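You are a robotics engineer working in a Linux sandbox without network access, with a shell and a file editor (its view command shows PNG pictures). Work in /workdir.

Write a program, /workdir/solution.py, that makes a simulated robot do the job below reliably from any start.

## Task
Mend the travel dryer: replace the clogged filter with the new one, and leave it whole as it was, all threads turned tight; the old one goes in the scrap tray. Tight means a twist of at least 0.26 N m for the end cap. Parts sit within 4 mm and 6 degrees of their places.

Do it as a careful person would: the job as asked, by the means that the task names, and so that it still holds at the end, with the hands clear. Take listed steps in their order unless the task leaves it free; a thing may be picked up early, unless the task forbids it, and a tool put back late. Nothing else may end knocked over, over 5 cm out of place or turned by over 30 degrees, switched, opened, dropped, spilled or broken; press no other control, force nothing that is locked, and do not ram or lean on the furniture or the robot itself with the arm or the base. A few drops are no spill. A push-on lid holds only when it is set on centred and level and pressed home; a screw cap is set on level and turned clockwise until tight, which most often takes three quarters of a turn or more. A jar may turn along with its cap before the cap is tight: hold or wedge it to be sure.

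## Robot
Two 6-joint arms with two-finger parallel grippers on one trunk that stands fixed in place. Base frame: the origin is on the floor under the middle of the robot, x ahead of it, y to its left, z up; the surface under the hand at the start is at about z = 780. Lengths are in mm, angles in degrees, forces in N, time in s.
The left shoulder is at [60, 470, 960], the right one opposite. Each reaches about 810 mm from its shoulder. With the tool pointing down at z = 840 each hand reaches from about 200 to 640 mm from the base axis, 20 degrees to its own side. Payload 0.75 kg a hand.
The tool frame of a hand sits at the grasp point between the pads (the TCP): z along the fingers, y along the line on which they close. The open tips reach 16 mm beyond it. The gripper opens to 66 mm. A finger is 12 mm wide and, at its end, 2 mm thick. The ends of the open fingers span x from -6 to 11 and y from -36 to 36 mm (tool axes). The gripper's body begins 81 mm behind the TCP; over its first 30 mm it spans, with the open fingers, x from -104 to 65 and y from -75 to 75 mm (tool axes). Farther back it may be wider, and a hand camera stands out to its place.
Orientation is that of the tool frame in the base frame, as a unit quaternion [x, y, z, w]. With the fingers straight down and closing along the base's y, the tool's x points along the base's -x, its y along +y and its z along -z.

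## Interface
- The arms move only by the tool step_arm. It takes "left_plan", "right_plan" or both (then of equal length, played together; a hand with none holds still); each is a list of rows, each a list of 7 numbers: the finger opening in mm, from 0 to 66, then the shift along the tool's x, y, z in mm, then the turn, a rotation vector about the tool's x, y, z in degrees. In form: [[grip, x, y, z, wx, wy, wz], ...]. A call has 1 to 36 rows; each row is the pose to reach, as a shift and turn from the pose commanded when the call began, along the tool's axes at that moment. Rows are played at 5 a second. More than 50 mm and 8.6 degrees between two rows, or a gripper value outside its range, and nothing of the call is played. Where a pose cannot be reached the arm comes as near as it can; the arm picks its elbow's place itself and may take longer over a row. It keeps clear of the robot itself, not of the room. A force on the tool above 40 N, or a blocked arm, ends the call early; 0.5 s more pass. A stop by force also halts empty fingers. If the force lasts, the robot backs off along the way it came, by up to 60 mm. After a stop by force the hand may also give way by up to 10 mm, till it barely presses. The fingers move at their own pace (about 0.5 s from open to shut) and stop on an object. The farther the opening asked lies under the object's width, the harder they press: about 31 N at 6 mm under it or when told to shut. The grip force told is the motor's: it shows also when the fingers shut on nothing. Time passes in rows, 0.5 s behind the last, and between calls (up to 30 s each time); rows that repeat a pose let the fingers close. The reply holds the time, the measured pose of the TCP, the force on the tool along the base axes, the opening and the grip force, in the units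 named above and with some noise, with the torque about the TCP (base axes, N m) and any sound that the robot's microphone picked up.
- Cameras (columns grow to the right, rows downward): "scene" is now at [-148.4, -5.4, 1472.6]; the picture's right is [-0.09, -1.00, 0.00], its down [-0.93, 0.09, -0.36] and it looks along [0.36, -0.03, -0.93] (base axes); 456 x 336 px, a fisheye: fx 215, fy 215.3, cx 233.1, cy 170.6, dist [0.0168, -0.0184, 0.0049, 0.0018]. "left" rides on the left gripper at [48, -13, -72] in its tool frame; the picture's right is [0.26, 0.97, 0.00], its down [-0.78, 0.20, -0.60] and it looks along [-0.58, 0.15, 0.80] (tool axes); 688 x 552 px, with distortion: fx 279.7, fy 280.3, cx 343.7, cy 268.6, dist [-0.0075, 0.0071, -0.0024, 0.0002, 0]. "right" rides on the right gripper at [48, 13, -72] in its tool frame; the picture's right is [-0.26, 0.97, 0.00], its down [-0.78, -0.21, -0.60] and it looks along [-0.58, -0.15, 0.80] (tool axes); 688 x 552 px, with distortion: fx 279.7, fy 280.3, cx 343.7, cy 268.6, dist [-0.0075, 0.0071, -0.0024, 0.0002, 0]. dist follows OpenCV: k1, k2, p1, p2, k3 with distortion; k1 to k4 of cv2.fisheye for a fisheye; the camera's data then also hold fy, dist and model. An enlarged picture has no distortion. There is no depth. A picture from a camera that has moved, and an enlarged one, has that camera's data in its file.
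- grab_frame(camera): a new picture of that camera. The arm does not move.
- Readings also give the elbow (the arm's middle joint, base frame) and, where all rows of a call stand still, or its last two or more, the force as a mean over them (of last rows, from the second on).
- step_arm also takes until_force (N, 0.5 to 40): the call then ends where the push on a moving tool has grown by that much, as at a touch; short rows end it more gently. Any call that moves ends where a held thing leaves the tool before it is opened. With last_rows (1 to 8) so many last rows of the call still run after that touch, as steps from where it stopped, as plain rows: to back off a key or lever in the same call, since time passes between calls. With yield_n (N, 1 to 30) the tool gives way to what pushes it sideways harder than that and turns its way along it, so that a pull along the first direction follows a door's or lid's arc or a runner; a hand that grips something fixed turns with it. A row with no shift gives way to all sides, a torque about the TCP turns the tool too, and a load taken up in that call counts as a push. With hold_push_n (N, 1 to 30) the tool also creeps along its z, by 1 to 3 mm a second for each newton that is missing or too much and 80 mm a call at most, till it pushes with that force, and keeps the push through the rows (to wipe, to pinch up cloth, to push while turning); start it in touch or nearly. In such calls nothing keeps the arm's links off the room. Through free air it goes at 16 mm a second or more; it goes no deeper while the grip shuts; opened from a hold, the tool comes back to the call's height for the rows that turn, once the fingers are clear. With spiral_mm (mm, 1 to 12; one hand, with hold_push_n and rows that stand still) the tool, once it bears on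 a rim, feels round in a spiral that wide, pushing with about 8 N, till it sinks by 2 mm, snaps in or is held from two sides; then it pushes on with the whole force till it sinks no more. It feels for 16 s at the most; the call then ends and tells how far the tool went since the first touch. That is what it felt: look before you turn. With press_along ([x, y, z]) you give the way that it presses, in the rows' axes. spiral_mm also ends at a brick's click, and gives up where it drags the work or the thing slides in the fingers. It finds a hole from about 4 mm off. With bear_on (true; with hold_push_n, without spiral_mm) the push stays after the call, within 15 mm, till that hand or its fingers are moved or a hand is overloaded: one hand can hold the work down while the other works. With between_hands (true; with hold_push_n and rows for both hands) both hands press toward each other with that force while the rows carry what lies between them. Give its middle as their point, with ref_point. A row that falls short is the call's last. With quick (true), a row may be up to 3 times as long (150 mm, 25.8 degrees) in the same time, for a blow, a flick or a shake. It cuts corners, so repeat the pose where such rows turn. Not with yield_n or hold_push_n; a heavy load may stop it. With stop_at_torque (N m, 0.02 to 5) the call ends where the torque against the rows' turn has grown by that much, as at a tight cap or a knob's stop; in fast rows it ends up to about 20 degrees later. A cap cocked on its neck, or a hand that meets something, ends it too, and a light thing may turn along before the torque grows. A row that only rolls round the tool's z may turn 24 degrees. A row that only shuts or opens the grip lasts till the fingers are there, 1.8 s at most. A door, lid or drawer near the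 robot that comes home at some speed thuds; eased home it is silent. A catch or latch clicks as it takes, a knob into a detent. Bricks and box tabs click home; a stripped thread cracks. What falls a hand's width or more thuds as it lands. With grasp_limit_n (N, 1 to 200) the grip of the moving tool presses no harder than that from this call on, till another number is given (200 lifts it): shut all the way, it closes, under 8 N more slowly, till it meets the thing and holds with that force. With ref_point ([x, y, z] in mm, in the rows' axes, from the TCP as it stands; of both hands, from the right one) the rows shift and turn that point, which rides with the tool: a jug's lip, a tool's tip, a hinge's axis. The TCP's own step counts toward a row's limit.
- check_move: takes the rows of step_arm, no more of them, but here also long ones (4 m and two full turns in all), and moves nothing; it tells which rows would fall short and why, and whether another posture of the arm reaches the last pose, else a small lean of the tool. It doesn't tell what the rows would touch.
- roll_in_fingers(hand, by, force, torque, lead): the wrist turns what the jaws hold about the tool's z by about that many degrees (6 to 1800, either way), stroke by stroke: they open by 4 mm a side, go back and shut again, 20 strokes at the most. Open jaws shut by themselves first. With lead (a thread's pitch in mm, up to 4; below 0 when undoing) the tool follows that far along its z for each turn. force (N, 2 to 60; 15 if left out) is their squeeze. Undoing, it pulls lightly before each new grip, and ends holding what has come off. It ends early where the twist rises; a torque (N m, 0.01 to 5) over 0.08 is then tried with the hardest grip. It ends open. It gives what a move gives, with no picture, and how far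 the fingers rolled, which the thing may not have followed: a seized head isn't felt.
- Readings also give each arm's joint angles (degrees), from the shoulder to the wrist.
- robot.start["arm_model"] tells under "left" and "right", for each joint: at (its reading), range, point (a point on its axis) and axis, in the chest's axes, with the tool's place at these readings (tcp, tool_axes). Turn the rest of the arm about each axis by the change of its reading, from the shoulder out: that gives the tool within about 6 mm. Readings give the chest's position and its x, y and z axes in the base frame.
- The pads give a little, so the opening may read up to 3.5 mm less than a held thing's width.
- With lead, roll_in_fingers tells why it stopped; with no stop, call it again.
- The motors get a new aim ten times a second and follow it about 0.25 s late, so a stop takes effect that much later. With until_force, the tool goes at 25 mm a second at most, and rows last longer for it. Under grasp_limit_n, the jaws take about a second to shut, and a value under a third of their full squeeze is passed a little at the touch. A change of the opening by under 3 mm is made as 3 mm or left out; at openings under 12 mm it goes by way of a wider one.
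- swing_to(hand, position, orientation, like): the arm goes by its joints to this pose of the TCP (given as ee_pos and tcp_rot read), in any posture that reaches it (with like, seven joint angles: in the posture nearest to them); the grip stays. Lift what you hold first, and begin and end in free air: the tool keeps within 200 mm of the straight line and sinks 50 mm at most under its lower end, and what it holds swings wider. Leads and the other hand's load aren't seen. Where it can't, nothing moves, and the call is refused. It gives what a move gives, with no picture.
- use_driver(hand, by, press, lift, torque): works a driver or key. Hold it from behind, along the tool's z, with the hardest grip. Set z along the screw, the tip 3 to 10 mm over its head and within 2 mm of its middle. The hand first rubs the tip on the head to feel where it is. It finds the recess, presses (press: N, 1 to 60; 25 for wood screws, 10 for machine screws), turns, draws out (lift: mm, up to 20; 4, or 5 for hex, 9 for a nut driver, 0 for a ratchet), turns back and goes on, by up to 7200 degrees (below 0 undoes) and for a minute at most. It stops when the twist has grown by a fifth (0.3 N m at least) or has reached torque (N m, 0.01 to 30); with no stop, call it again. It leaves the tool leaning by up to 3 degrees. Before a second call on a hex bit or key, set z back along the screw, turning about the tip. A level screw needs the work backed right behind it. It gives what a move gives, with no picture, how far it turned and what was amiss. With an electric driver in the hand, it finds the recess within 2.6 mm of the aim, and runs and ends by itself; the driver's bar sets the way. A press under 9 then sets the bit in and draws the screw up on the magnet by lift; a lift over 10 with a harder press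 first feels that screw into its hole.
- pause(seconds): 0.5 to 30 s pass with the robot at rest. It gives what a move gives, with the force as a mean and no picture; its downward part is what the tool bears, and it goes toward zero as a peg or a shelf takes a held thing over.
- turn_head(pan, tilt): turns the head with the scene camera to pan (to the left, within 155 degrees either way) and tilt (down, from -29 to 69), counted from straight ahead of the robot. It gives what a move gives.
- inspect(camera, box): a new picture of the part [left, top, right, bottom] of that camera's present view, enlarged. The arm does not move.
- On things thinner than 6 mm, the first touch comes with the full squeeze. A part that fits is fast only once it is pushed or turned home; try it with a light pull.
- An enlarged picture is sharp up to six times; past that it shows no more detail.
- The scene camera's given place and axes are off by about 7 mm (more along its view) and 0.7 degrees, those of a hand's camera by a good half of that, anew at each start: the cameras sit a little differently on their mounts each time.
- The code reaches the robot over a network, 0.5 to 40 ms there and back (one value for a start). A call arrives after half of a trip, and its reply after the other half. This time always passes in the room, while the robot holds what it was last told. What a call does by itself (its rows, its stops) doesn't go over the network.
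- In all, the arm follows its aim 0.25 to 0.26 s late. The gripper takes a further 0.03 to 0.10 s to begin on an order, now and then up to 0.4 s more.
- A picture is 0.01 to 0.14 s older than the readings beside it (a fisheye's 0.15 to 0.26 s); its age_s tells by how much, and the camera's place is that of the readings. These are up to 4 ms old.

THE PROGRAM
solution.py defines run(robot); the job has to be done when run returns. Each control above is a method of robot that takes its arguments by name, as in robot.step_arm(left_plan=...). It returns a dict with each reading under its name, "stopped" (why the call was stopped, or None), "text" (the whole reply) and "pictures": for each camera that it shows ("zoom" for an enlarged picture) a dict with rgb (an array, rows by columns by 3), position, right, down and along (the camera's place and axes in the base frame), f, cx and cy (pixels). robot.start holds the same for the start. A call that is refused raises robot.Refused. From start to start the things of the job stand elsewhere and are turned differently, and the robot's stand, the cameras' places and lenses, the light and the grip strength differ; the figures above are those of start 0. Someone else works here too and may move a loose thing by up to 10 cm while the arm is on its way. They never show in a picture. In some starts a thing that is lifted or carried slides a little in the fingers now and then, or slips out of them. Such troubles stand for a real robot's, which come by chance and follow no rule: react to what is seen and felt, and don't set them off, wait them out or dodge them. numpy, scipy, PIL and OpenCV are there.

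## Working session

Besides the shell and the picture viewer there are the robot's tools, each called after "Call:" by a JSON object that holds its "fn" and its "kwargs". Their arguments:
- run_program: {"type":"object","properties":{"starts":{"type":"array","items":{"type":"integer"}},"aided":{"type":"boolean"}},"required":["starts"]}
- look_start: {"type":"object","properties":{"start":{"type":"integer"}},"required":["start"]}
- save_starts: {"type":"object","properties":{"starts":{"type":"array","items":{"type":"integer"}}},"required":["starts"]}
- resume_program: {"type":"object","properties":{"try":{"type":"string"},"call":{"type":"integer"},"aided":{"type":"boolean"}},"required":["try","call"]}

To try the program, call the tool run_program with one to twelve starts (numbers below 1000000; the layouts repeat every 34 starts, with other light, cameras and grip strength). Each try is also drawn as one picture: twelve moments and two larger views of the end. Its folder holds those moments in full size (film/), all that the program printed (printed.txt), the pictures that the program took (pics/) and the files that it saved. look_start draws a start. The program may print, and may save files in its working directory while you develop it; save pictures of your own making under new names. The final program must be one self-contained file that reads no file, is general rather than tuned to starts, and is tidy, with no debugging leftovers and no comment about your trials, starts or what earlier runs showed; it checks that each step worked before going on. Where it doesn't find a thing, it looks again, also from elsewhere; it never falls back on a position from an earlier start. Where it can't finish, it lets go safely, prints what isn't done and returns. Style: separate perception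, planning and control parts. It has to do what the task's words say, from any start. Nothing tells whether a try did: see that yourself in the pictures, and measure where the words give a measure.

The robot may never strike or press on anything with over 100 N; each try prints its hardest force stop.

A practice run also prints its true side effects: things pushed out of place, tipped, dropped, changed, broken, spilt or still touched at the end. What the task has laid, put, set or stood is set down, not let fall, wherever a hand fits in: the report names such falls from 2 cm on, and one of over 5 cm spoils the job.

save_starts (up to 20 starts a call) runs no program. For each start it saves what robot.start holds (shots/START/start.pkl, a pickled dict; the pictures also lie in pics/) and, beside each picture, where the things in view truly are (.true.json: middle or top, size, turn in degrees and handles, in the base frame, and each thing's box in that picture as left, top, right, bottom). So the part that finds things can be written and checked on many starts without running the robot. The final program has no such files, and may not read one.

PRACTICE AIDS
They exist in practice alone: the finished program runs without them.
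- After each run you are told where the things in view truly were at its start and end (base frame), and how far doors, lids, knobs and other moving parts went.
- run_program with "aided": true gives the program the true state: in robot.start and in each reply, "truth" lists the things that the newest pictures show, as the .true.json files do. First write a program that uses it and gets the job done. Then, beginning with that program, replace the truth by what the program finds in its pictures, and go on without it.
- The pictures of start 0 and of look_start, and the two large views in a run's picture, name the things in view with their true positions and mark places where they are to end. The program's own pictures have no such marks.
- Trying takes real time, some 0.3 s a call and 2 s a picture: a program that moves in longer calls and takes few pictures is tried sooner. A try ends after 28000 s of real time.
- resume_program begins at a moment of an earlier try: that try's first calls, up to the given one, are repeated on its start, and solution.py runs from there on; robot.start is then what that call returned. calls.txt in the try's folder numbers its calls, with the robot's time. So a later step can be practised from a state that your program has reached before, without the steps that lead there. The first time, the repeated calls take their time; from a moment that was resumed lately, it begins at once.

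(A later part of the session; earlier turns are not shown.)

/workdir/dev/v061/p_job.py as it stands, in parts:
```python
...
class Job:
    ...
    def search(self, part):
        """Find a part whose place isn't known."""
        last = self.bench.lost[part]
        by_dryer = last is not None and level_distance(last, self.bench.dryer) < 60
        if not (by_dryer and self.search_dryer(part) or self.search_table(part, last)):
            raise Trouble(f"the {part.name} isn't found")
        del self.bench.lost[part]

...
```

View /tmp/v.png

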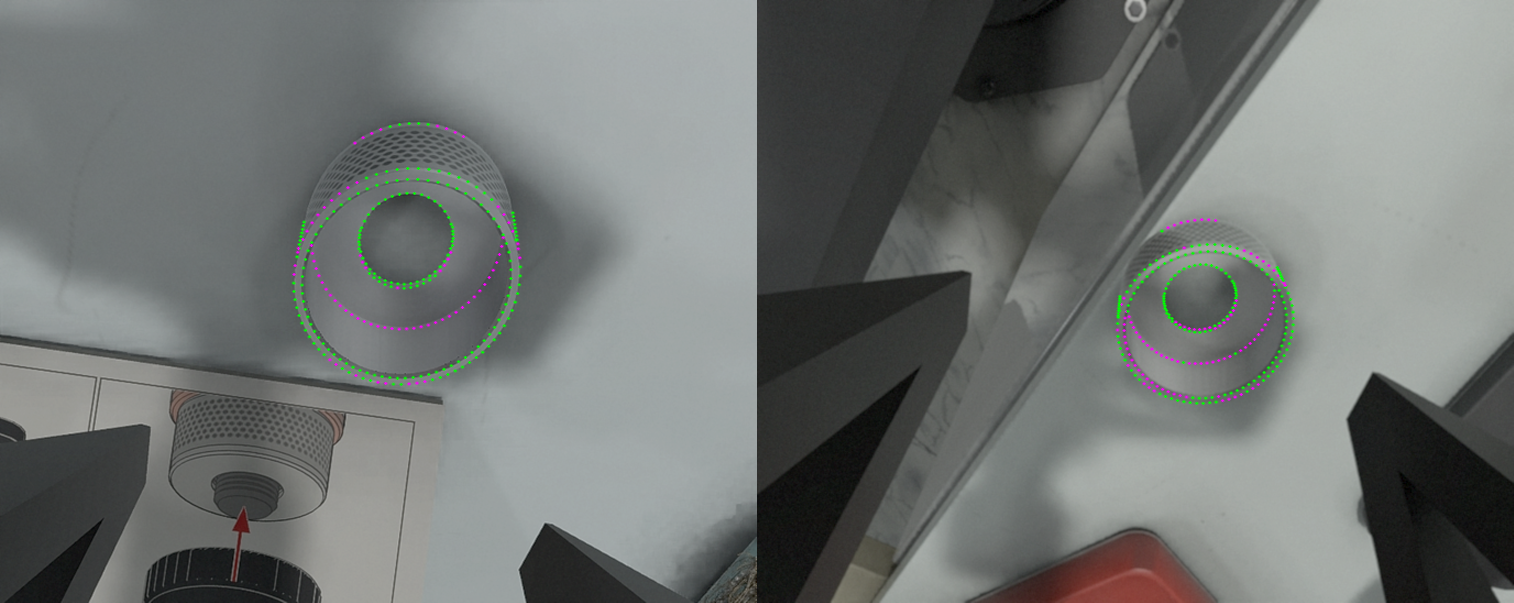

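```bash
cd /workdir; cat dev/t21.py; python3 - <<'EOF'
import glob,re
have={}
for d in sorted(glob.glob('/workdir/runs/0[3-6]*/log.pkl')):
    n=int(re.search(r'start(\d+)',d)[1]); have[n%34]=d.split('/')[-2]
print(len(have),have)
EOF
```

```text
import sys,glob,pickle,time,os; sys.path.insert(0,'/workdir')
from solution import *
if not os.path.exists('/tmp/layouts.pkl'):
    D={}
    for d in sorted(sum((glob.glob(f'/workdir/runs/{a}') for a in ('02[678]_*','03[024]_*','025_*')),[])):
        n=int(d.split('_start')[1])
        if n in D or not glob.glob(d+'/log.pkl'): continue
        L=pickle.load(open(d+'/log.pkl','rb'));D[n]=([e['pic'] for e in L if e['cam']=='scene'][1:4],{k:v for e in L[::-1] for k,v in e['truth'].items()})
    pickle.dump(D,open('/tmp/layouts.pkl','wb'))
D=pickle.load(open('/tmp/layouts.pkl','rb'));rng=np.random.default_rng(0)
class R: start={}
tot=np.zeros(4)
for n in sorted(D):
    if len(sys.argv)>1 and n%2!=int(sys.argv[1]): continue
    pics,T=D[n];job=Job(R);b=job.bench;t=time.time()
    b.top=TopView([View(p) for p in pics],*OVERVIEW);dr=find_dryer(b.top,b.fitted);b.dryer_in_top=dr.origin;b.dryer=np.array([*T['end cap']['centre'][:2],920.])
    b.handle=find_handle(b.top,dr);b.tray_in_top=find_tray(b.top);b.leaflet_in_top=find_leaflet(b.top,dr.origin)
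    b.loose[NEW_FILTER]=Placed(FILTER_SHAPE,np.array(T['new filter']['centre'])-11*UP,UP);out=[]
    st,sw=job.strokes(lambda s:b.parking(s.side,s.lean,CAP) is not None)
    def note(side,lean,p,part):
        s=rated_stance(side,lean,p+part.pinch*UP,b.obstacles)[1];out.append('%s%d/%d(%d,%d)g%d'%(side[0],lean,s.swivel,p[0],p[1],clearance(*s.pose(p+part.pinch*UP),b.obstacles)))
    p=b.parking(st.side,st.lean,CAP);note(st.side,st.lean,p,CAP);b.forget(CAP);b.loose[CAP]=Placed(CAP_SHAPE,p,UP)
    pl=b.place_of(COVER);s,l=next((s,l) for s,l in plan_take_off(pl.at(16),UP) if b.parking(s.side,l,COVER) is not None)
    p=b.parking(s.side,l,COVER);note(s.side,l,p,COVER);b.forget(COVER);b.loose[COVER]=Placed(COVER_SHAPE,p,UP)
    s=job.carry_stance(OLD_FILTER,b.tray);note(s.side,s.lean,b.tray,OLD_FILTER)
    s=job.carry_stance(NEW_FILTER,b.dryer);note(s.side,s.lean,b.loose[NEW_FILTER].origin,NEW_FILTER)
    room=free_room(b.top);fails=[]
    for k,part in enumerate((CAP,COVER)):
        home=b.loose[part].origin.copy();f=m=0
        while m<25:
            a=rng.uniform(0,6.3);q=home+rng.uniform(40,100)*np.array([np.cos(a),np.sin(a),0])
            if b.top.value(room,(q-b.shift)[None,:2]).item()<32: continue
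            m+=1;b.loose[part].origin=q
            try: job.carry_stance(part,b.dryer) if part is COVER else job.strokes(lambda s:rated_stance(s.side,s.lean,q+10*UP,b.obstacles))
            except Trouble: f+=1;fails.append((part.name[0],int(q[0]),int(q[1])))
        b.loose[part].origin=home;tot[2*k:2*k+2]+=f,m
    print(n,*out,len(fails),*fails[:2],'%.0fs'%(time.time()-t),flush=True)
print(tot)
34 {1: '060_start307', 13: '061_start319', 24: '058_start262', 3: '059_start275', 25: '038_start127', 26: '032_start26', 27: '044_start231', 28: '060_start300', 11: '061_start317', 20: '038_start122', 29: '060_start301', 30: '060_start302', 31: '060_start303', 32: '060_start304', 33: '060_start305', 17: '061_start323', 4: '060_start310', 0: '060_start306', 21: '038_start123', 22: '038_start124', 2: '059_start274', 5: '060_start311', 6: '060_start312', 8: '061_start314', 9: '061_start315', 10: '061_start316', 12: '061_start318', 14: '061_start320', 7: '060_start313', 15: '061_start321', 16: '061_start322', 19: '061_start325', 23: '058_start261', 18: '061_start324'}
```

```bash
cd /workdir; ls; ls dev; wc -l solution.py dev/p_*.py; cmp solution.py dev/final_061.py && echo same
```

```text
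__pycache__
dev
pics
runs
shots
solution.py
start0
tab.py
base.py
crop.py
ed.py
final_042.py
final_045.py
final_061.py
fing.pkl
fing0.py
fing1.py
lg.py
mk.sh
mkx.sh
mont.py
old_job1.py
old_job3.py
old_job4.py
old_round.py
ov.py
p_arm.py
p_finger.py
p_head.py
p_job.py
p_plan.py
p_round.py
p_scene.py
p_shapes.py
p_view.py
pm.py
sh.sh
sum.py
t1.py
t10.py
t11.py
t12.py
t13.py
t14.py
t15.py
t16.py
t17.py
t18.py
t19.py
t2.py
t20.py
t21.py
t22.py
t23.py
t24.py
t25.py
t26.py
t3.py
t4.py
t5.py
t6.py
t7.py
t8.py
t9.py
tl.py
truth.py
v061
x1.py
x2.py
x3.py
x4.py
x5.py
x6.py
x7.py
x_base.py
x_dev.py
y1.py
y10.py
y11.py
y12.py
y13.py
y14.py
y15.py
y16.py
y2.py
y3.py
y4.py
y5.py
y6.py
y7.py
y8.py
y9.py
  1786 solution.py
   278 dev/p_arm.py
    65 dev/p_finger.py
    69 dev/p_head.py
   580 dev/p_job.py
   194 dev/p_plan.py
   185 dev/p_round.py
   166 dev/p_scene.py
   125 dev/p_shapes.py
   124 dev/p_view.py
  3572 total
same
```

```bash
cd /workdir; cat dev/p_head.py dev/p_job.py
```

```text
"""Replace the travel dryer's clogged filter.

The end cap is unscrewed and the mesh cover lifted off, and both are stood on the table. The clogged filter goes in the
scrap tray. Then the new filter, the cover and the cap go on, and the cap is turned tight.

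Perception fits the outlines of the round parts to the pictures. Planning chooses the hand, its stance and the places
for parts. Control moves the soft arms. The job ties them together and takes up again after a step has gone wrong.
Lengths are in mm, angles in degrees and forces in N; places are in the base frame unless it is said otherwise.
"""

from dataclasses import dataclass
from itertools import product

import cv2
import numpy as np
from scipy.spatial.transform import Rotation


# ======================================================================================================================
# Geometry
# ======================================================================================================================

UP = np.array([0.0, 0.0, 1.0])


def unit(v):
    return np.asarray(v, float) / np.linalg.norm(v)


def turn(vector):
    """Rotation matrix of a rotation vector in degrees."""
    return Rotation.from_rotvec(np.asarray(vector, float), degrees=True).as_matrix()


def turn_vector(matrix):
    return Rotation.from_matrix(matrix).as_rotvec(degrees=True)


def swing(a, b):
    """Rotation vector (degrees) of the shortest turn from direction a to direction b."""
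    normal = np.cross(a, b)
    sine = np.linalg.norm(normal)
    return normal * np.degrees(np.arctan2(sine, np.dot(a, b))) / max(sine, 1e-12)


def angle_between(a, b):
    return float(np.linalg.norm(swing(a, b)))


def circle(radius, count):
    """Points on a level circle round the origin."""
    angles = np.linspace(0, 2 * np.pi, count, endpoint=False)
    return radius * np.column_stack([np.cos(angles), np.sin(angles), 0 * angles])


def level_grid(reach, step):
    """A square grid of level offsets round the origin."""
    span = np.arange(-reach, reach + step / 2, step)
    return np.stack(np.meshgrid(span, span, [0.0], indexing="ij"), -1)[:, :, 0]


def level_distance(a, b):
    return float(np.linalg.norm((np.asarray(a) - b)[:2]))


def frame_about(axis):
    """Rotation matrix whose third column is the axis."""
    x = unit(np.cross(np.eye(3)[np.argmin(np.abs(axis))], axis))
    return np.column_stack([x, np.cross(axis, x), axis])


# ======================================================================================================================
# The job
# ======================================================================================================================

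MENDED = [NEW_FILTER, COVER, CAP]
THREAD_TURN = 360 * THREAD_LENGTH / PITCH
TIGHT = 0.40                            # N m as read: the 0.26 asked for, with a margin for the wrist's friction
FIRM = 40                               # squeeze for loosening and tightening
OVERVIEW = (160, -520), (760, 640)
LOOKOUTS = (380, 60), (380, 330), (380, -210), (540, 200), (540, -100), (330, 520), (330, -420)
SURE = 0.45                             # quality of a fit that shows a part to be there
LIKELY = 0.3                            # and of one that bears out a thing where it is expected
DISTINCT = 0.24                         # by how much the fit of a loose part has to beat chance
MOST_TROUBLES = 12


class Bench:
    """What is known of the things on the table, and the close looks that keep it up to date."""

    def __init__(self):
        self.fitted = [OLD_FILTER, COVER, CAP]      # innermost first
        self.loose = {}                             # placed shapes of the other parts, as far as they are known
        self.lost = {NEW_FILTER: None}              # where the rest were last seen
        self.dryer = self.handle = None             # the top of the dryer's body, and the way its handle points
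        self.snags = np.zeros((0, 4))               # balls where the fingers last met something beside a part
        self.top = self.dryer_in_top = self.tray_in_top = self.leaflet_in_top = None

    @property
    def shift(self):
        """From places in the head's top view to places as the hand that last saw the dryer has them."""
        return (self.dryer - self.dryer_in_top) * [1, 1, 0]

    @property
    def tray(self):
        return self.tray_in_top + self.shift

    @property
    def obstacles(self):
        leaflet = leaflet_obstacle(self.leaflet_in_top) + np.append(self.shift, 0)
        return np.vstack([dryer_obstacle(self.dryer, self.handle), leaflet, self.snags])

    @property
    def askew(self):
        """The parts that lie on the dryer without being fitted."""
        return [part for part, place in self.loose.items() if place.origin[2] > BODY_TOP - 20]

    def place_of(self, part):
        if part in self.fitted:
            return Placed(part.shape, self.dryer + part.seat * UP, UP)
        return self.loose[part]

    def in_tray(self, part):
        return level_distance(self.place_of(part).origin, self.tray) < TRAY_SIZE.min() / 2

    def round_cap(self, arm):
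        """Whether this hand's fingers are round the cap on the dryer."""
        return (self.dryer is not None and CAP in self.fitted
                and np.linalg.norm(arm.pinch_point - self.place_of(CAP).at(CAP.pinch + 2)) < 10)

    def parking(self, side, lean, part):
        taken = [place.origin - self.shift for place in self.loose.values()]
        spots = [(merit, spot + self.shift) for merit, spot in parking_spots(self.top, self.dryer_in_top, taken)]
        return plan_parking(side, lean, part, spots, self.obstacles)

    def forget(self, part):
        if part in self.fitted:
            self.fitted.remove(part)
        self.loose.pop(part, None)

    def lose(self, part, point):
        self.forget(part)
        self.lost[part] = point

    def size_up(self, arm):
        """Find the dryer as it stands freely, and with it the hand's tilt. Returns the view and the fit."""
        view = arm.look(self.dryer)
        fit = locate_whole_dryer(view, Placed(BODY, [*self.dryer[:2], BODY_TOP], UP), (45, 18, 12))
        if fit.quality < LIKELY:
            arm.tilt = np.zeros(3)
            raise Trouble("the dryer isn't where it was")
        self.dryer = arm.learn_tilt(fit).origin
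        return view, fit

    def check_fitted(self, view, dryer):
        """Make sure that the outermost part on the dryer is the one it should be."""
        if self.fitted and locate_on_dryer(view, dryer, self.fitted[-1]).quality < SURE:
            missing = self.fitted[-1]
            self.lose(missing, self.dryer)
            raise Trouble(f"the {missing.name} isn't on the dryer")

    def see_dryer(self, view, fitted, leeway):
        """Fit the dryer from near by, and follow it as it rocks in its stand."""
        fit = locate_dryer(view, Placed(BODY, self.dryer, UP), fitted, leeway)
        if fit.quality < 0.2:
            raise Trouble("the dryer isn't where it was")
        self.dryer = np.append(fit.at(THREAD_TOP)[:2], self.dryer[2])
        return fit

    def see_part(self, arm, part, radius):
        known = self.place_of(part)
        view = arm.look(known.at(part.height / 2))
        if part in self.fitted:
            fit = locate_on_dryer(view, self.see_dryer(view, self.fitted, (radius, 4, 2)), part)
            there = fit.quality > SURE
        else:
            guess = Placed(part.shape, known.origin, known.axis if part in self.askew else UP)
            fit = self.loose[part] = locate(view, guess, (radius, min(radius, 15), 8))
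            there = beyond_chance(view, fit) > DISTINCT
        if not there:
            self.lose(part, known.origin)
            raise Trouble(f"the {part.name} isn't where it was")
        return fit

    def see_cap(self, arm, cap):
        """The cap on its thread, between the open fingers."""
        view = arm.look(cap.origin)
        cap = locate(view, Placed(CAP.shape, cap.origin, UP), (8, 7, 7))
        if cap.quality < SURE:
            raise Trouble("the end cap isn't seen on its thread")
        return cap

    @staticmethod
    def see_held(arm, point=None, zoom=2.0):
        """Find how the held part lies in the fingers. Returns the view."""
        if not arm.holds:
            raise Trouble(f"the {arm.part.name} has slipped out")
        view = arm.look(arm.carried.at(arm.part.height / 2) if point is None else point, zoom)
        fit = locate(view, arm.carried, (10, 10, 20))
        if fit.quality < LIKELY:
            raise Trouble(f"the {arm.part.name} isn't seen in the fingers")
        arm.held = fit.relative_to(*arm.pose)
        view.blockers.append(fit)
        return view

    def see_tray(self, arm):
        """The middle of the tray's floor, under the held part."""
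        view = arm.look(self.tray, 1)
        view.blockers.append(arm.carried)
        middle = follow_tray(view, self.tray)
        if middle is None:
            raise Trouble("the scrap tray isn't where it was")
        return middle

    def held_over_dryer(self, arm):
        """Look at the held part and the dryer together. Returns how far it is off the axis and over the body."""
        view = self.see_held(arm, (arm.carried.origin + self.dryer) / 2, 1.7)
        dryer = self.see_dryer(view, [part for part in self.fitted if part is not arm.part], (4, 2.5, 1))
        return level_distance(arm.carried.origin, self.dryer), arm.carried.origin[2] - dryer.origin[2]


class Job:
    """The steps of the job. Each starts and ends with empty hands, so that any of them can be tried again."""

    def __init__(self, robot):
        rig = Rig(robot)
        self.head = Head(rig)
        self.arms = {side: Arm(rig, side) for side in SHOULDERS}
        self.bench = Bench()
        self.scrapped = self.tight = self.cocked = False
        self.screwed = THREAD_TURN      # how far the cap is turned onto its thread

    # Looking over the table

    def use(self, side):
        """This arm, with the other one out of its way."""
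        for other in self.arms.values():
            if other.side != side:
                other.withdraw()
        return self.arms[side]

    def overviews(self, near=None):
        """Top views of the table: the head's, then those of the hands, beginning over this point."""
        yield self.bench.top
        for place in ([] if near is None else [near[:2]]) + list(LOOKOUTS):
            point = np.append(place, TABLE)
            for side in nearest_first(point):
                if not self.arms[side].part and in_reach(side, *lookout(side, point)):
                    arm = self.use(side)
                    arm.travel(*lookout(side, point))
                    yield TopView([arm.look(point, 1)], *OVERVIEW)

    def look_for(self, name, finder):
        for top in self.overviews():
            found = finder(top)
            if found is not None:
                return top, found
        raise Trouble(f"the {name} isn't found")

    def survey(self):
        bench = self.bench
        for arm in self.arms.values():
            arm.withdraw()
        self.head.face_table()
        bench.top = TopView([self.head.look([390, y, TABLE + 20], 120) for y in (-280, 60, 400)], *OVERVIEW)
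        for arm in self.arms.values():
            if arm.camera is None:
                arm.calibrate()
        bench.tray_in_top = self.look_for("scrap tray", find_tray)[1]
        top, dryer = self.look_for("dryer", lambda top: find_dryer(top, bench.fitted))
        bench.handle = find_handle(top, dryer)
        bench.leaflet_in_top = find_leaflet(bench.top, dryer.origin)
        if bench.dryer is None or level_distance(dryer.origin, bench.dryer_in_top) > 10:
            bench.dryer = dryer.origin
        bench.dryer_in_top = dryer.origin

    def size_up(self, stance):
        """Look the dryer over with this hand, from a place that is true to the stance."""
        arm = self.use(stance.side)
        for _ in range(4):
            aimed = self.bench.dryer + THREAD_TOP * UP
            arm.travel(*Stance(stance.side, stance.lean).vantage(aimed))
            view, dryer = self.bench.size_up(arm)
            if level_distance(self.bench.dryer, aimed) < 12 and angle_between(dryer.axis, UP) < 2:
                break
        return view, dryer

    def search(self, part):
        """Find a part whose place isn't known."""
        last = self.bench.lost[part]
        by_dryer = last is not None and level_distance(last, self.bench.dryer) < 60
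        if not (by_dryer and self.search_dryer(part) or self.search_table(part, last)):
            raise Trouble(f"the {part.name} isn't found")
        del self.bench.lost[part]

    def search_dryer(self, part):
        bench, side = self.bench, nearest_first(self.bench.dryer)[0]
        view, dryer = self.size_up(Stance(side, 25))
        if locate_on_dryer(view, dryer, part).quality > SURE:
            bench.fitted.append(part)
            return True
        guess = Placed(part.shape, bench.dryer + (THREAD_TOP - 14) * UP, UP)
        fit = locate_askew(self.arms[side].look(guess.origin), guess, 25)
        rivals = [locate_on_dryer(view, dryer, outermost).quality for outermost in bench.fitted[-1:]]
        if fit.quality > max([SURE + 0.1, *rivals]):
            bench.loose[part] = fit
        return part in bench.loose

    def search_table(self, part, near):
        """Go to each thing that looks like the part from afar, and make sure of it from near by."""
        bench = self.bench
        others = [place.origin for place in bench.loose.values()]
        for top in self.overviews(near):
            for guess in find_parts(top, part, near):
                if top is bench.top:
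                    guess.origin += bench.shift
                stance = plan_carry(guess.at(part.pinch), guess.at(part.pinch), bench.obstacles)
                if stance is None or any(level_distance(guess.origin, other) < 30 for other in others):
                    continue
                arm = self.use(stance.side)
                arm.travel(*stance.vantage(guess.at(part.pinch + 20)))
                view = arm.look(guess.at(part.height / 2))
                fit = identify(view, guess, (35, 15, 8))
                if fit.shape is part.shape and beyond_chance(view, fit) > DISTINCT:
                    bench.loose[part] = fit
                    return True
                others.append(guess.origin)
        return False

    # Taking and putting

    def reach_round(self, stance, part):
        """Bring the open fingers round a part. Returns the arm, and the part as seen from near by."""
        bench, arm = self.bench, self.use(stance.side)
        if part in bench.fitted:
            bench.check_fitted(*self.size_up(stance))
        else:
            for _ in range(3):
                aimed = bench.place_of(part).at(part.pinch)
                arm.travel(*stance.vantage(aimed))
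                seen = bench.see_part(arm, part, 35).at(part.pinch)
                if part not in bench.askew and clearance(*stance.pose(seen), bench.obstacles) < 5:
                    raise Trouble(f"the hand has no room round the {part.name}")
                if level_distance(seen, aimed) < 15:
                    break
        point = bench.place_of(part).at(part.pinch)
        arm.go(*stance.pose(point + 40 * UP))
        arm.creep(*stance.pose(point + 24 * UP))
        seen = bench.see_part(arm, part, 7)
        if not arm.lower(*stance.pose(seen.at(part.pinch)), 2.2):
            bench.snags = finger_obstacle(*arm.pose)
            raise Trouble(f"the fingers don't get round the {part.name}")
        return arm, seen

    def lift(self, arm):
        self.bench.forget(arm.part)
        self.draw_off(arm)
        arm.rise(arm.pose[0][2] + 35)
        self.bench.see_held(arm)

    def draw_off(self, arm):
        """Draw a held part that is round the spigot straight off it."""
        origin = arm.carried.origin
        way = self.bench.dryer[2] + THREAD_TOP + 6 - origin[2]
        if level_distance(origin, self.bench.dryer) < 40 and 0 < way < 50:
            tcp, axes = arm.pose
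            if not arm.creep(tcp + way * UP, axes):
                raise Trouble(f"the {arm.part.name} doesn't come off")

    def take(self, part, stance):
        arm, seen = self.reach_round(stance, part)
        arm.grip(part, seen, part.squeeze)
        self.lift(arm)
        return arm

    def carry_stance(self, part, target):
        stance = plan_carry(self.bench.place_of(part).at(part.pinch), target + part.pinch * UP, self.bench.obstacles)
        if stance is None:
            raise Trouble(f"no hand can carry the {part.name} there")
        return stance

    def hover(self, arm, spot):
        """Carry the held part to a little over a spot. Returns the stance in which it can be set down there."""
        rating = rated_stance(arm.side, arm.lean, spot + arm.part.pinch * UP, self.bench.obstacles)
        if rating is None:
            raise Trouble(f"the {arm.part.name} can't be set down there")
        arm.travel(*arm.holding_pose(rating[1], spot + 42 * UP))
        self.bench.see_held(arm)
        return rating[1]

    def set_down(self, arm, stance, spot):
        bench, part = self.bench, arm.part
        if level_distance(arm.carried.origin, spot) > 12:
            arm.go(*arm.holding_pose(stance, spot + 38 * UP), 8)
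        arm.go(*arm.holding_pose(stance, spot + 20 * UP), 8)
        if not arm.touch_down(50, 4) or not arm.holds or arm.carried.origin[2] > spot[2] + 12:
            raise Trouble(f"the {part.name} doesn't come to stand")
        bench.loose[part] = arm.carried
        arm.open(min(part.width + 10, OPEN))
        arm.rise(arm.pose[0][2] + 50)
        arm.open()
        bench.see_part(arm, part, 10)

    def park(self, arm):
        spot = self.bench.parking(arm.side, arm.lean, arm.part)
        if spot is None:
            raise Trouble(f"there is no room for the {arm.part.name}")
        self.set_down(arm, self.hover(arm, spot), spot)

    def bring(self, part, stance):
        """Fetch a part and lower it over the spigot till it bears."""
        bench = self.bench
        bench.check_fitted(*self.size_up(stance))
        arm = self.take(part, stance)

        def pose(height):
            if abs(arm.lean - stance.lean) > 10:
                raise Trouble(f"the {part.name} has turned in the fingers")
            return arm.holding_pose(Stance(arm.side, arm.lean), bench.dryer + height * UP)

        arm.travel(*pose(THREAD_TOP + 50))
        bench.held_over_dryer(arm)
        arm.go(*pose(THREAD_TOP + 32))
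        arm.creep(*pose(THREAD_TOP + 16))
        bench.held_over_dryer(arm)
        arm.lower(*pose(THREAD_TOP + 2), 1.3)
        if part is not CAP:
            arm.creep(*pose(part.seat + 3))
        arm.touch_down(25, 4)
        aside, height = bench.held_over_dryer(arm)
        if aside > 3 or height - part.seat > (THREAD_LENGTH + 6 if part is CAP else 9):
            raise Trouble(f"the {part.name} doesn't go on")
        bench.fitted.append(part)
        return arm

    # The cover and the filters

    def take_off(self, part):
        place = self.bench.place_of(part)
        for stance, lean in plan_take_off(place.at(part.pinch), place.axis):
            if self.bench.parking(stance.side, lean, part) is not None:
                return self.park(self.take(part, stance))
        raise Trouble(f"no hand can take the {part.name} off")

    def scrap_filter(self):
        bench = self.bench
        if not bench.in_tray(OLD_FILTER):
            arm = self.take(OLD_FILTER, self.carry_stance(OLD_FILTER, bench.tray))
            stance = self.hover(arm, bench.tray)
            self.set_down(arm, stance, bench.see_tray(arm))
            self.survey()
        if not bench.in_tray(OLD_FILTER):
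            raise Trouble("the clogged filter stands beside the scrap tray")
        self.scrapped = True

    def fit(self, part):
        arm = self.bring(part, self.carry_stance(part, self.bench.dryer))
        arm.open()
        arm.rise(arm.pose[0][2] + 50)
        self.bench.see_part(arm, part, 6)

    # The cap

    def strokes(self, suits=lambda stance: True):
        tilts = {side: arm.correction(self.bench.dryer) for side, arm in self.arms.items()}
        for stance, sweep in plan_strokes(self.bench.dryer + (CAP.seat + CAP.pinch) * UP, tilts):
            if suits(stance):
                return stance, sweep
        raise Trouble("no hand can turn the end cap")

    def grip_anew(self, arm, stance, cap, squeeze):
        """Swing the open fingers round the cap to this stance, centre them and grip. Returns the cap as seen."""
        arm.spin(stance.swivel - arm.swivel, stance.upright)
        cap = self.bench.see_cap(arm, cap)
        goal, axes = stance.pose(cap.at(CAP.pinch))
        for _ in range(3):
            error = cap.at(CAP.pinch) - arm.pinch_point
            slant = swing(arm.pose[1] @ stance.upright, UP)
            centred = np.linalg.norm(error[:2]) < 2.5 and error[2] < 5 and np.linalg.norm(slant) < 3
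            if centred and error[2] > -2.5:
                break
            if stance.lean and abs(stance.swivel) > 20:
                # Arriving by the same swing each time leaves the joints' friction as it was.
                arm.spin(-0.5 * stance.swivel, stance.upright, error, slant)
                arm.spin(0.5 * stance.swivel, stance.upright)
                continue
            if not centred:
                arm.back_off()
                arm.go(goal + 25 * UP, axes)
            arm.creep(goal, axes)
        arm.grip(CAP, cap, squeeze)
        return cap

    def turn_cap(self, arm, angle, axis, pace, torque):
        """Turn the gripped cap along its thread, till it takes this torque. Returns whether it did."""
        before = arm.swivel
        stopped = arm.spin(angle, axis, PITCH * angle / 360 * UP, pace=pace, stop_at_torque=torque)
        self.screwed -= arm.swivel - before
        return bool(stopped)

    def comes_off(self, arm):
        """Lift the cap a little, while the head watches whether the dryer comes along. If it does, set it back."""
        middle = self.bench.dryer_in_top - 45 * UP
        before = self.head.look(middle, 70)
        tcp, axes = arm.pose
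        if arm.creep(tcp + 15 * UP, axes) and dryer_rise(before, self.head.look(middle, 70), middle) < 6:
            return True
        arm.touch_down(40, 3)
        return False

    def unscrew(self):
        bench = self.bench
        stance, sweep = self.strokes(lambda stance: bench.parking(stance.side, stance.lean, CAP) is not None)
        arm, cap = self.reach_round(stance, CAP)
        for stroke in range(int(THREAD_TURN / sweep)):
            cap = self.grip_anew(arm, Stance(stance.side, stance.lean, -sweep), cap, FIRM)
            if stroke == 0 and self.screwed > 90:
                self.turn_cap(arm, 25, stance.upright, 5, 0.8)
            angle = sweep - arm.swivel
            if self.screwed > 40 and abs(self.screwed - angle) < 30:
                # A cap that is let go of at the very end of its thread may tip off it.
                angle = self.screwed - 30
            stopped = self.turn_cap(arm, angle, stance.upright, 9, 0.2)
            if (stopped or self.screwed < 0) and self.comes_off(arm):
                self.screwed, self.cocked = 0.0, False
                self.lift(arm)
                return self.park(arm)
            arm.open()
        raise Trouble("the end cap doesn't come off")

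    def screw_on(self):
        bench = self.bench
        if CAP in bench.fitted:
            stance, sweep = self.strokes()
            arm, cap = self.reach_round(stance, CAP)
            arm.grip(CAP, cap, CAP.squeeze)
        else:
            point = bench.place_of(CAP).at(CAP.pinch)
            stance, sweep = self.strokes(lambda stance: rated_stance(stance.side, stance.lean, point, bench.obstacles))
            arm = self.bring(CAP, rated_stance(stance.side, stance.lean, point, bench.obstacles)[1])
        stopped = self.turn_cap(arm, -min(sweep, 90) - arm.swivel, arm.pose[1].T @ UP, 9, 0.15)
        for _ in range(int(THREAD_TURN / sweep)):
            cap = arm.carried
            arm.open()
            if not stopped:
                self.grip_anew(arm, Stance(stance.side, stance.lean, sweep), cap, CAP.squeeze)
                stopped = self.turn_cap(arm, -sweep - arm.swivel, stance.upright, 9, 0.15)
                continue
            self.grip_anew(arm, Stance(stance.side, stance.lean, 10), cap, FIRM)
            if self.tighten(arm, stance):
                arm.open()
                arm.back_off()
                arm.rise(arm.pose[0][2] + 55)
                bench.check_fitted(*self.size_up(stance))
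                self.tight = True
                return
            stopped = False
        raise Trouble("the end cap doesn't get tight")

    def tighten(self, arm, stance):
        """Turn the gripped cap on in small steps. Returns whether it got tight."""
        for _ in range(20):
            self.turn_cap(arm, -1.5, stance.upright, 9, 2 * TIGHT)
            if self.screwed < THREAD_TURN - 360 and arm.twist > TIGHT / 2:
                self.cocked = True
                raise Trouble("the end cap binds before it is down")
            if arm.twist > TIGHT:
                return True
        return False

    # The whole

    def next_step(self):
        """Do the next thing that is missing."""
        bench, fitted = self.bench, self.bench.fitted
        holding = [arm for arm in self.arms.values() if arm.part]
        wrong = fitted != MENDED[:len(fitted)]
        if holding:
            self.park(holding[0])
        elif bench.lost:
            self.search(next(iter(bench.lost)))
        elif bench.askew:
            self.take_off(bench.askew[0])
        elif CAP in fitted and (wrong or self.cocked):
            self.unscrew()
        elif wrong and fitted != [OLD_FILTER]:
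            self.take_off(fitted[-1])
        elif not self.scrapped:
            self.scrap_filter()
        elif len(fitted) < 2:
            self.fit(MENDED[len(fitted)])
        else:
            self.screw_on()

    def get_clear(self):
        """After a trouble: let go of what is on the dryer or has slipped out, and keep the rest."""
        for arm in self.arms.values():
            if arm.part and arm.part not in self.bench.fitted:
                if arm.holds:
                    self.draw_off(arm)
                    continue
                self.bench.lose(arm.part, arm.pose[0])
            if arm.opening < OPEN:
                arm.open()
            if self.bench.round_cap(arm):
                arm.back_off()

    def put_down(self, arm):
        """Get rid of a held part: on a parking place, or else on whatever is under the hand's place of rest."""
        if arm.part and not attempt(self.park, arm) and arm.part:
            arm.withdraw()
            arm.touch_down(arm.pose[0][2] - TABLE, 4)
            arm.open()

    def undone(self):
        steps = {"the clogged filter isn't in the scrap tray": self.scrapped,
                 **{f"the {part.name} isn't fitted": part in self.bench.fitted for part in MENDED},
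                 "the end cap isn't tight": self.tight}
        return [step for step, done in steps.items() if not done]

    def work(self):
        self.get_clear()
        self.survey()
        while not self.tight:
            self.next_step()

    def do(self):
        for _ in range(MOST_TROUBLES):
            if attempt(self.work):
                break
        attempt(self.get_clear)
        for arm in self.arms.values():
            attempt(self.put_down, arm)
            attempt(arm.withdraw)
        print("Not done: " + "; ".join(self.undone()) + "." if self.undone() else "The dryer is mended.")


def attempt(step, *arguments):
    """Returns whether the step went without trouble."""
    try:
        step(*arguments)
    except Trouble as trouble:
        print(f"Trouble: {trouble}.")
        return False
    return True


def run(robot):
    Job(robot).do()
```

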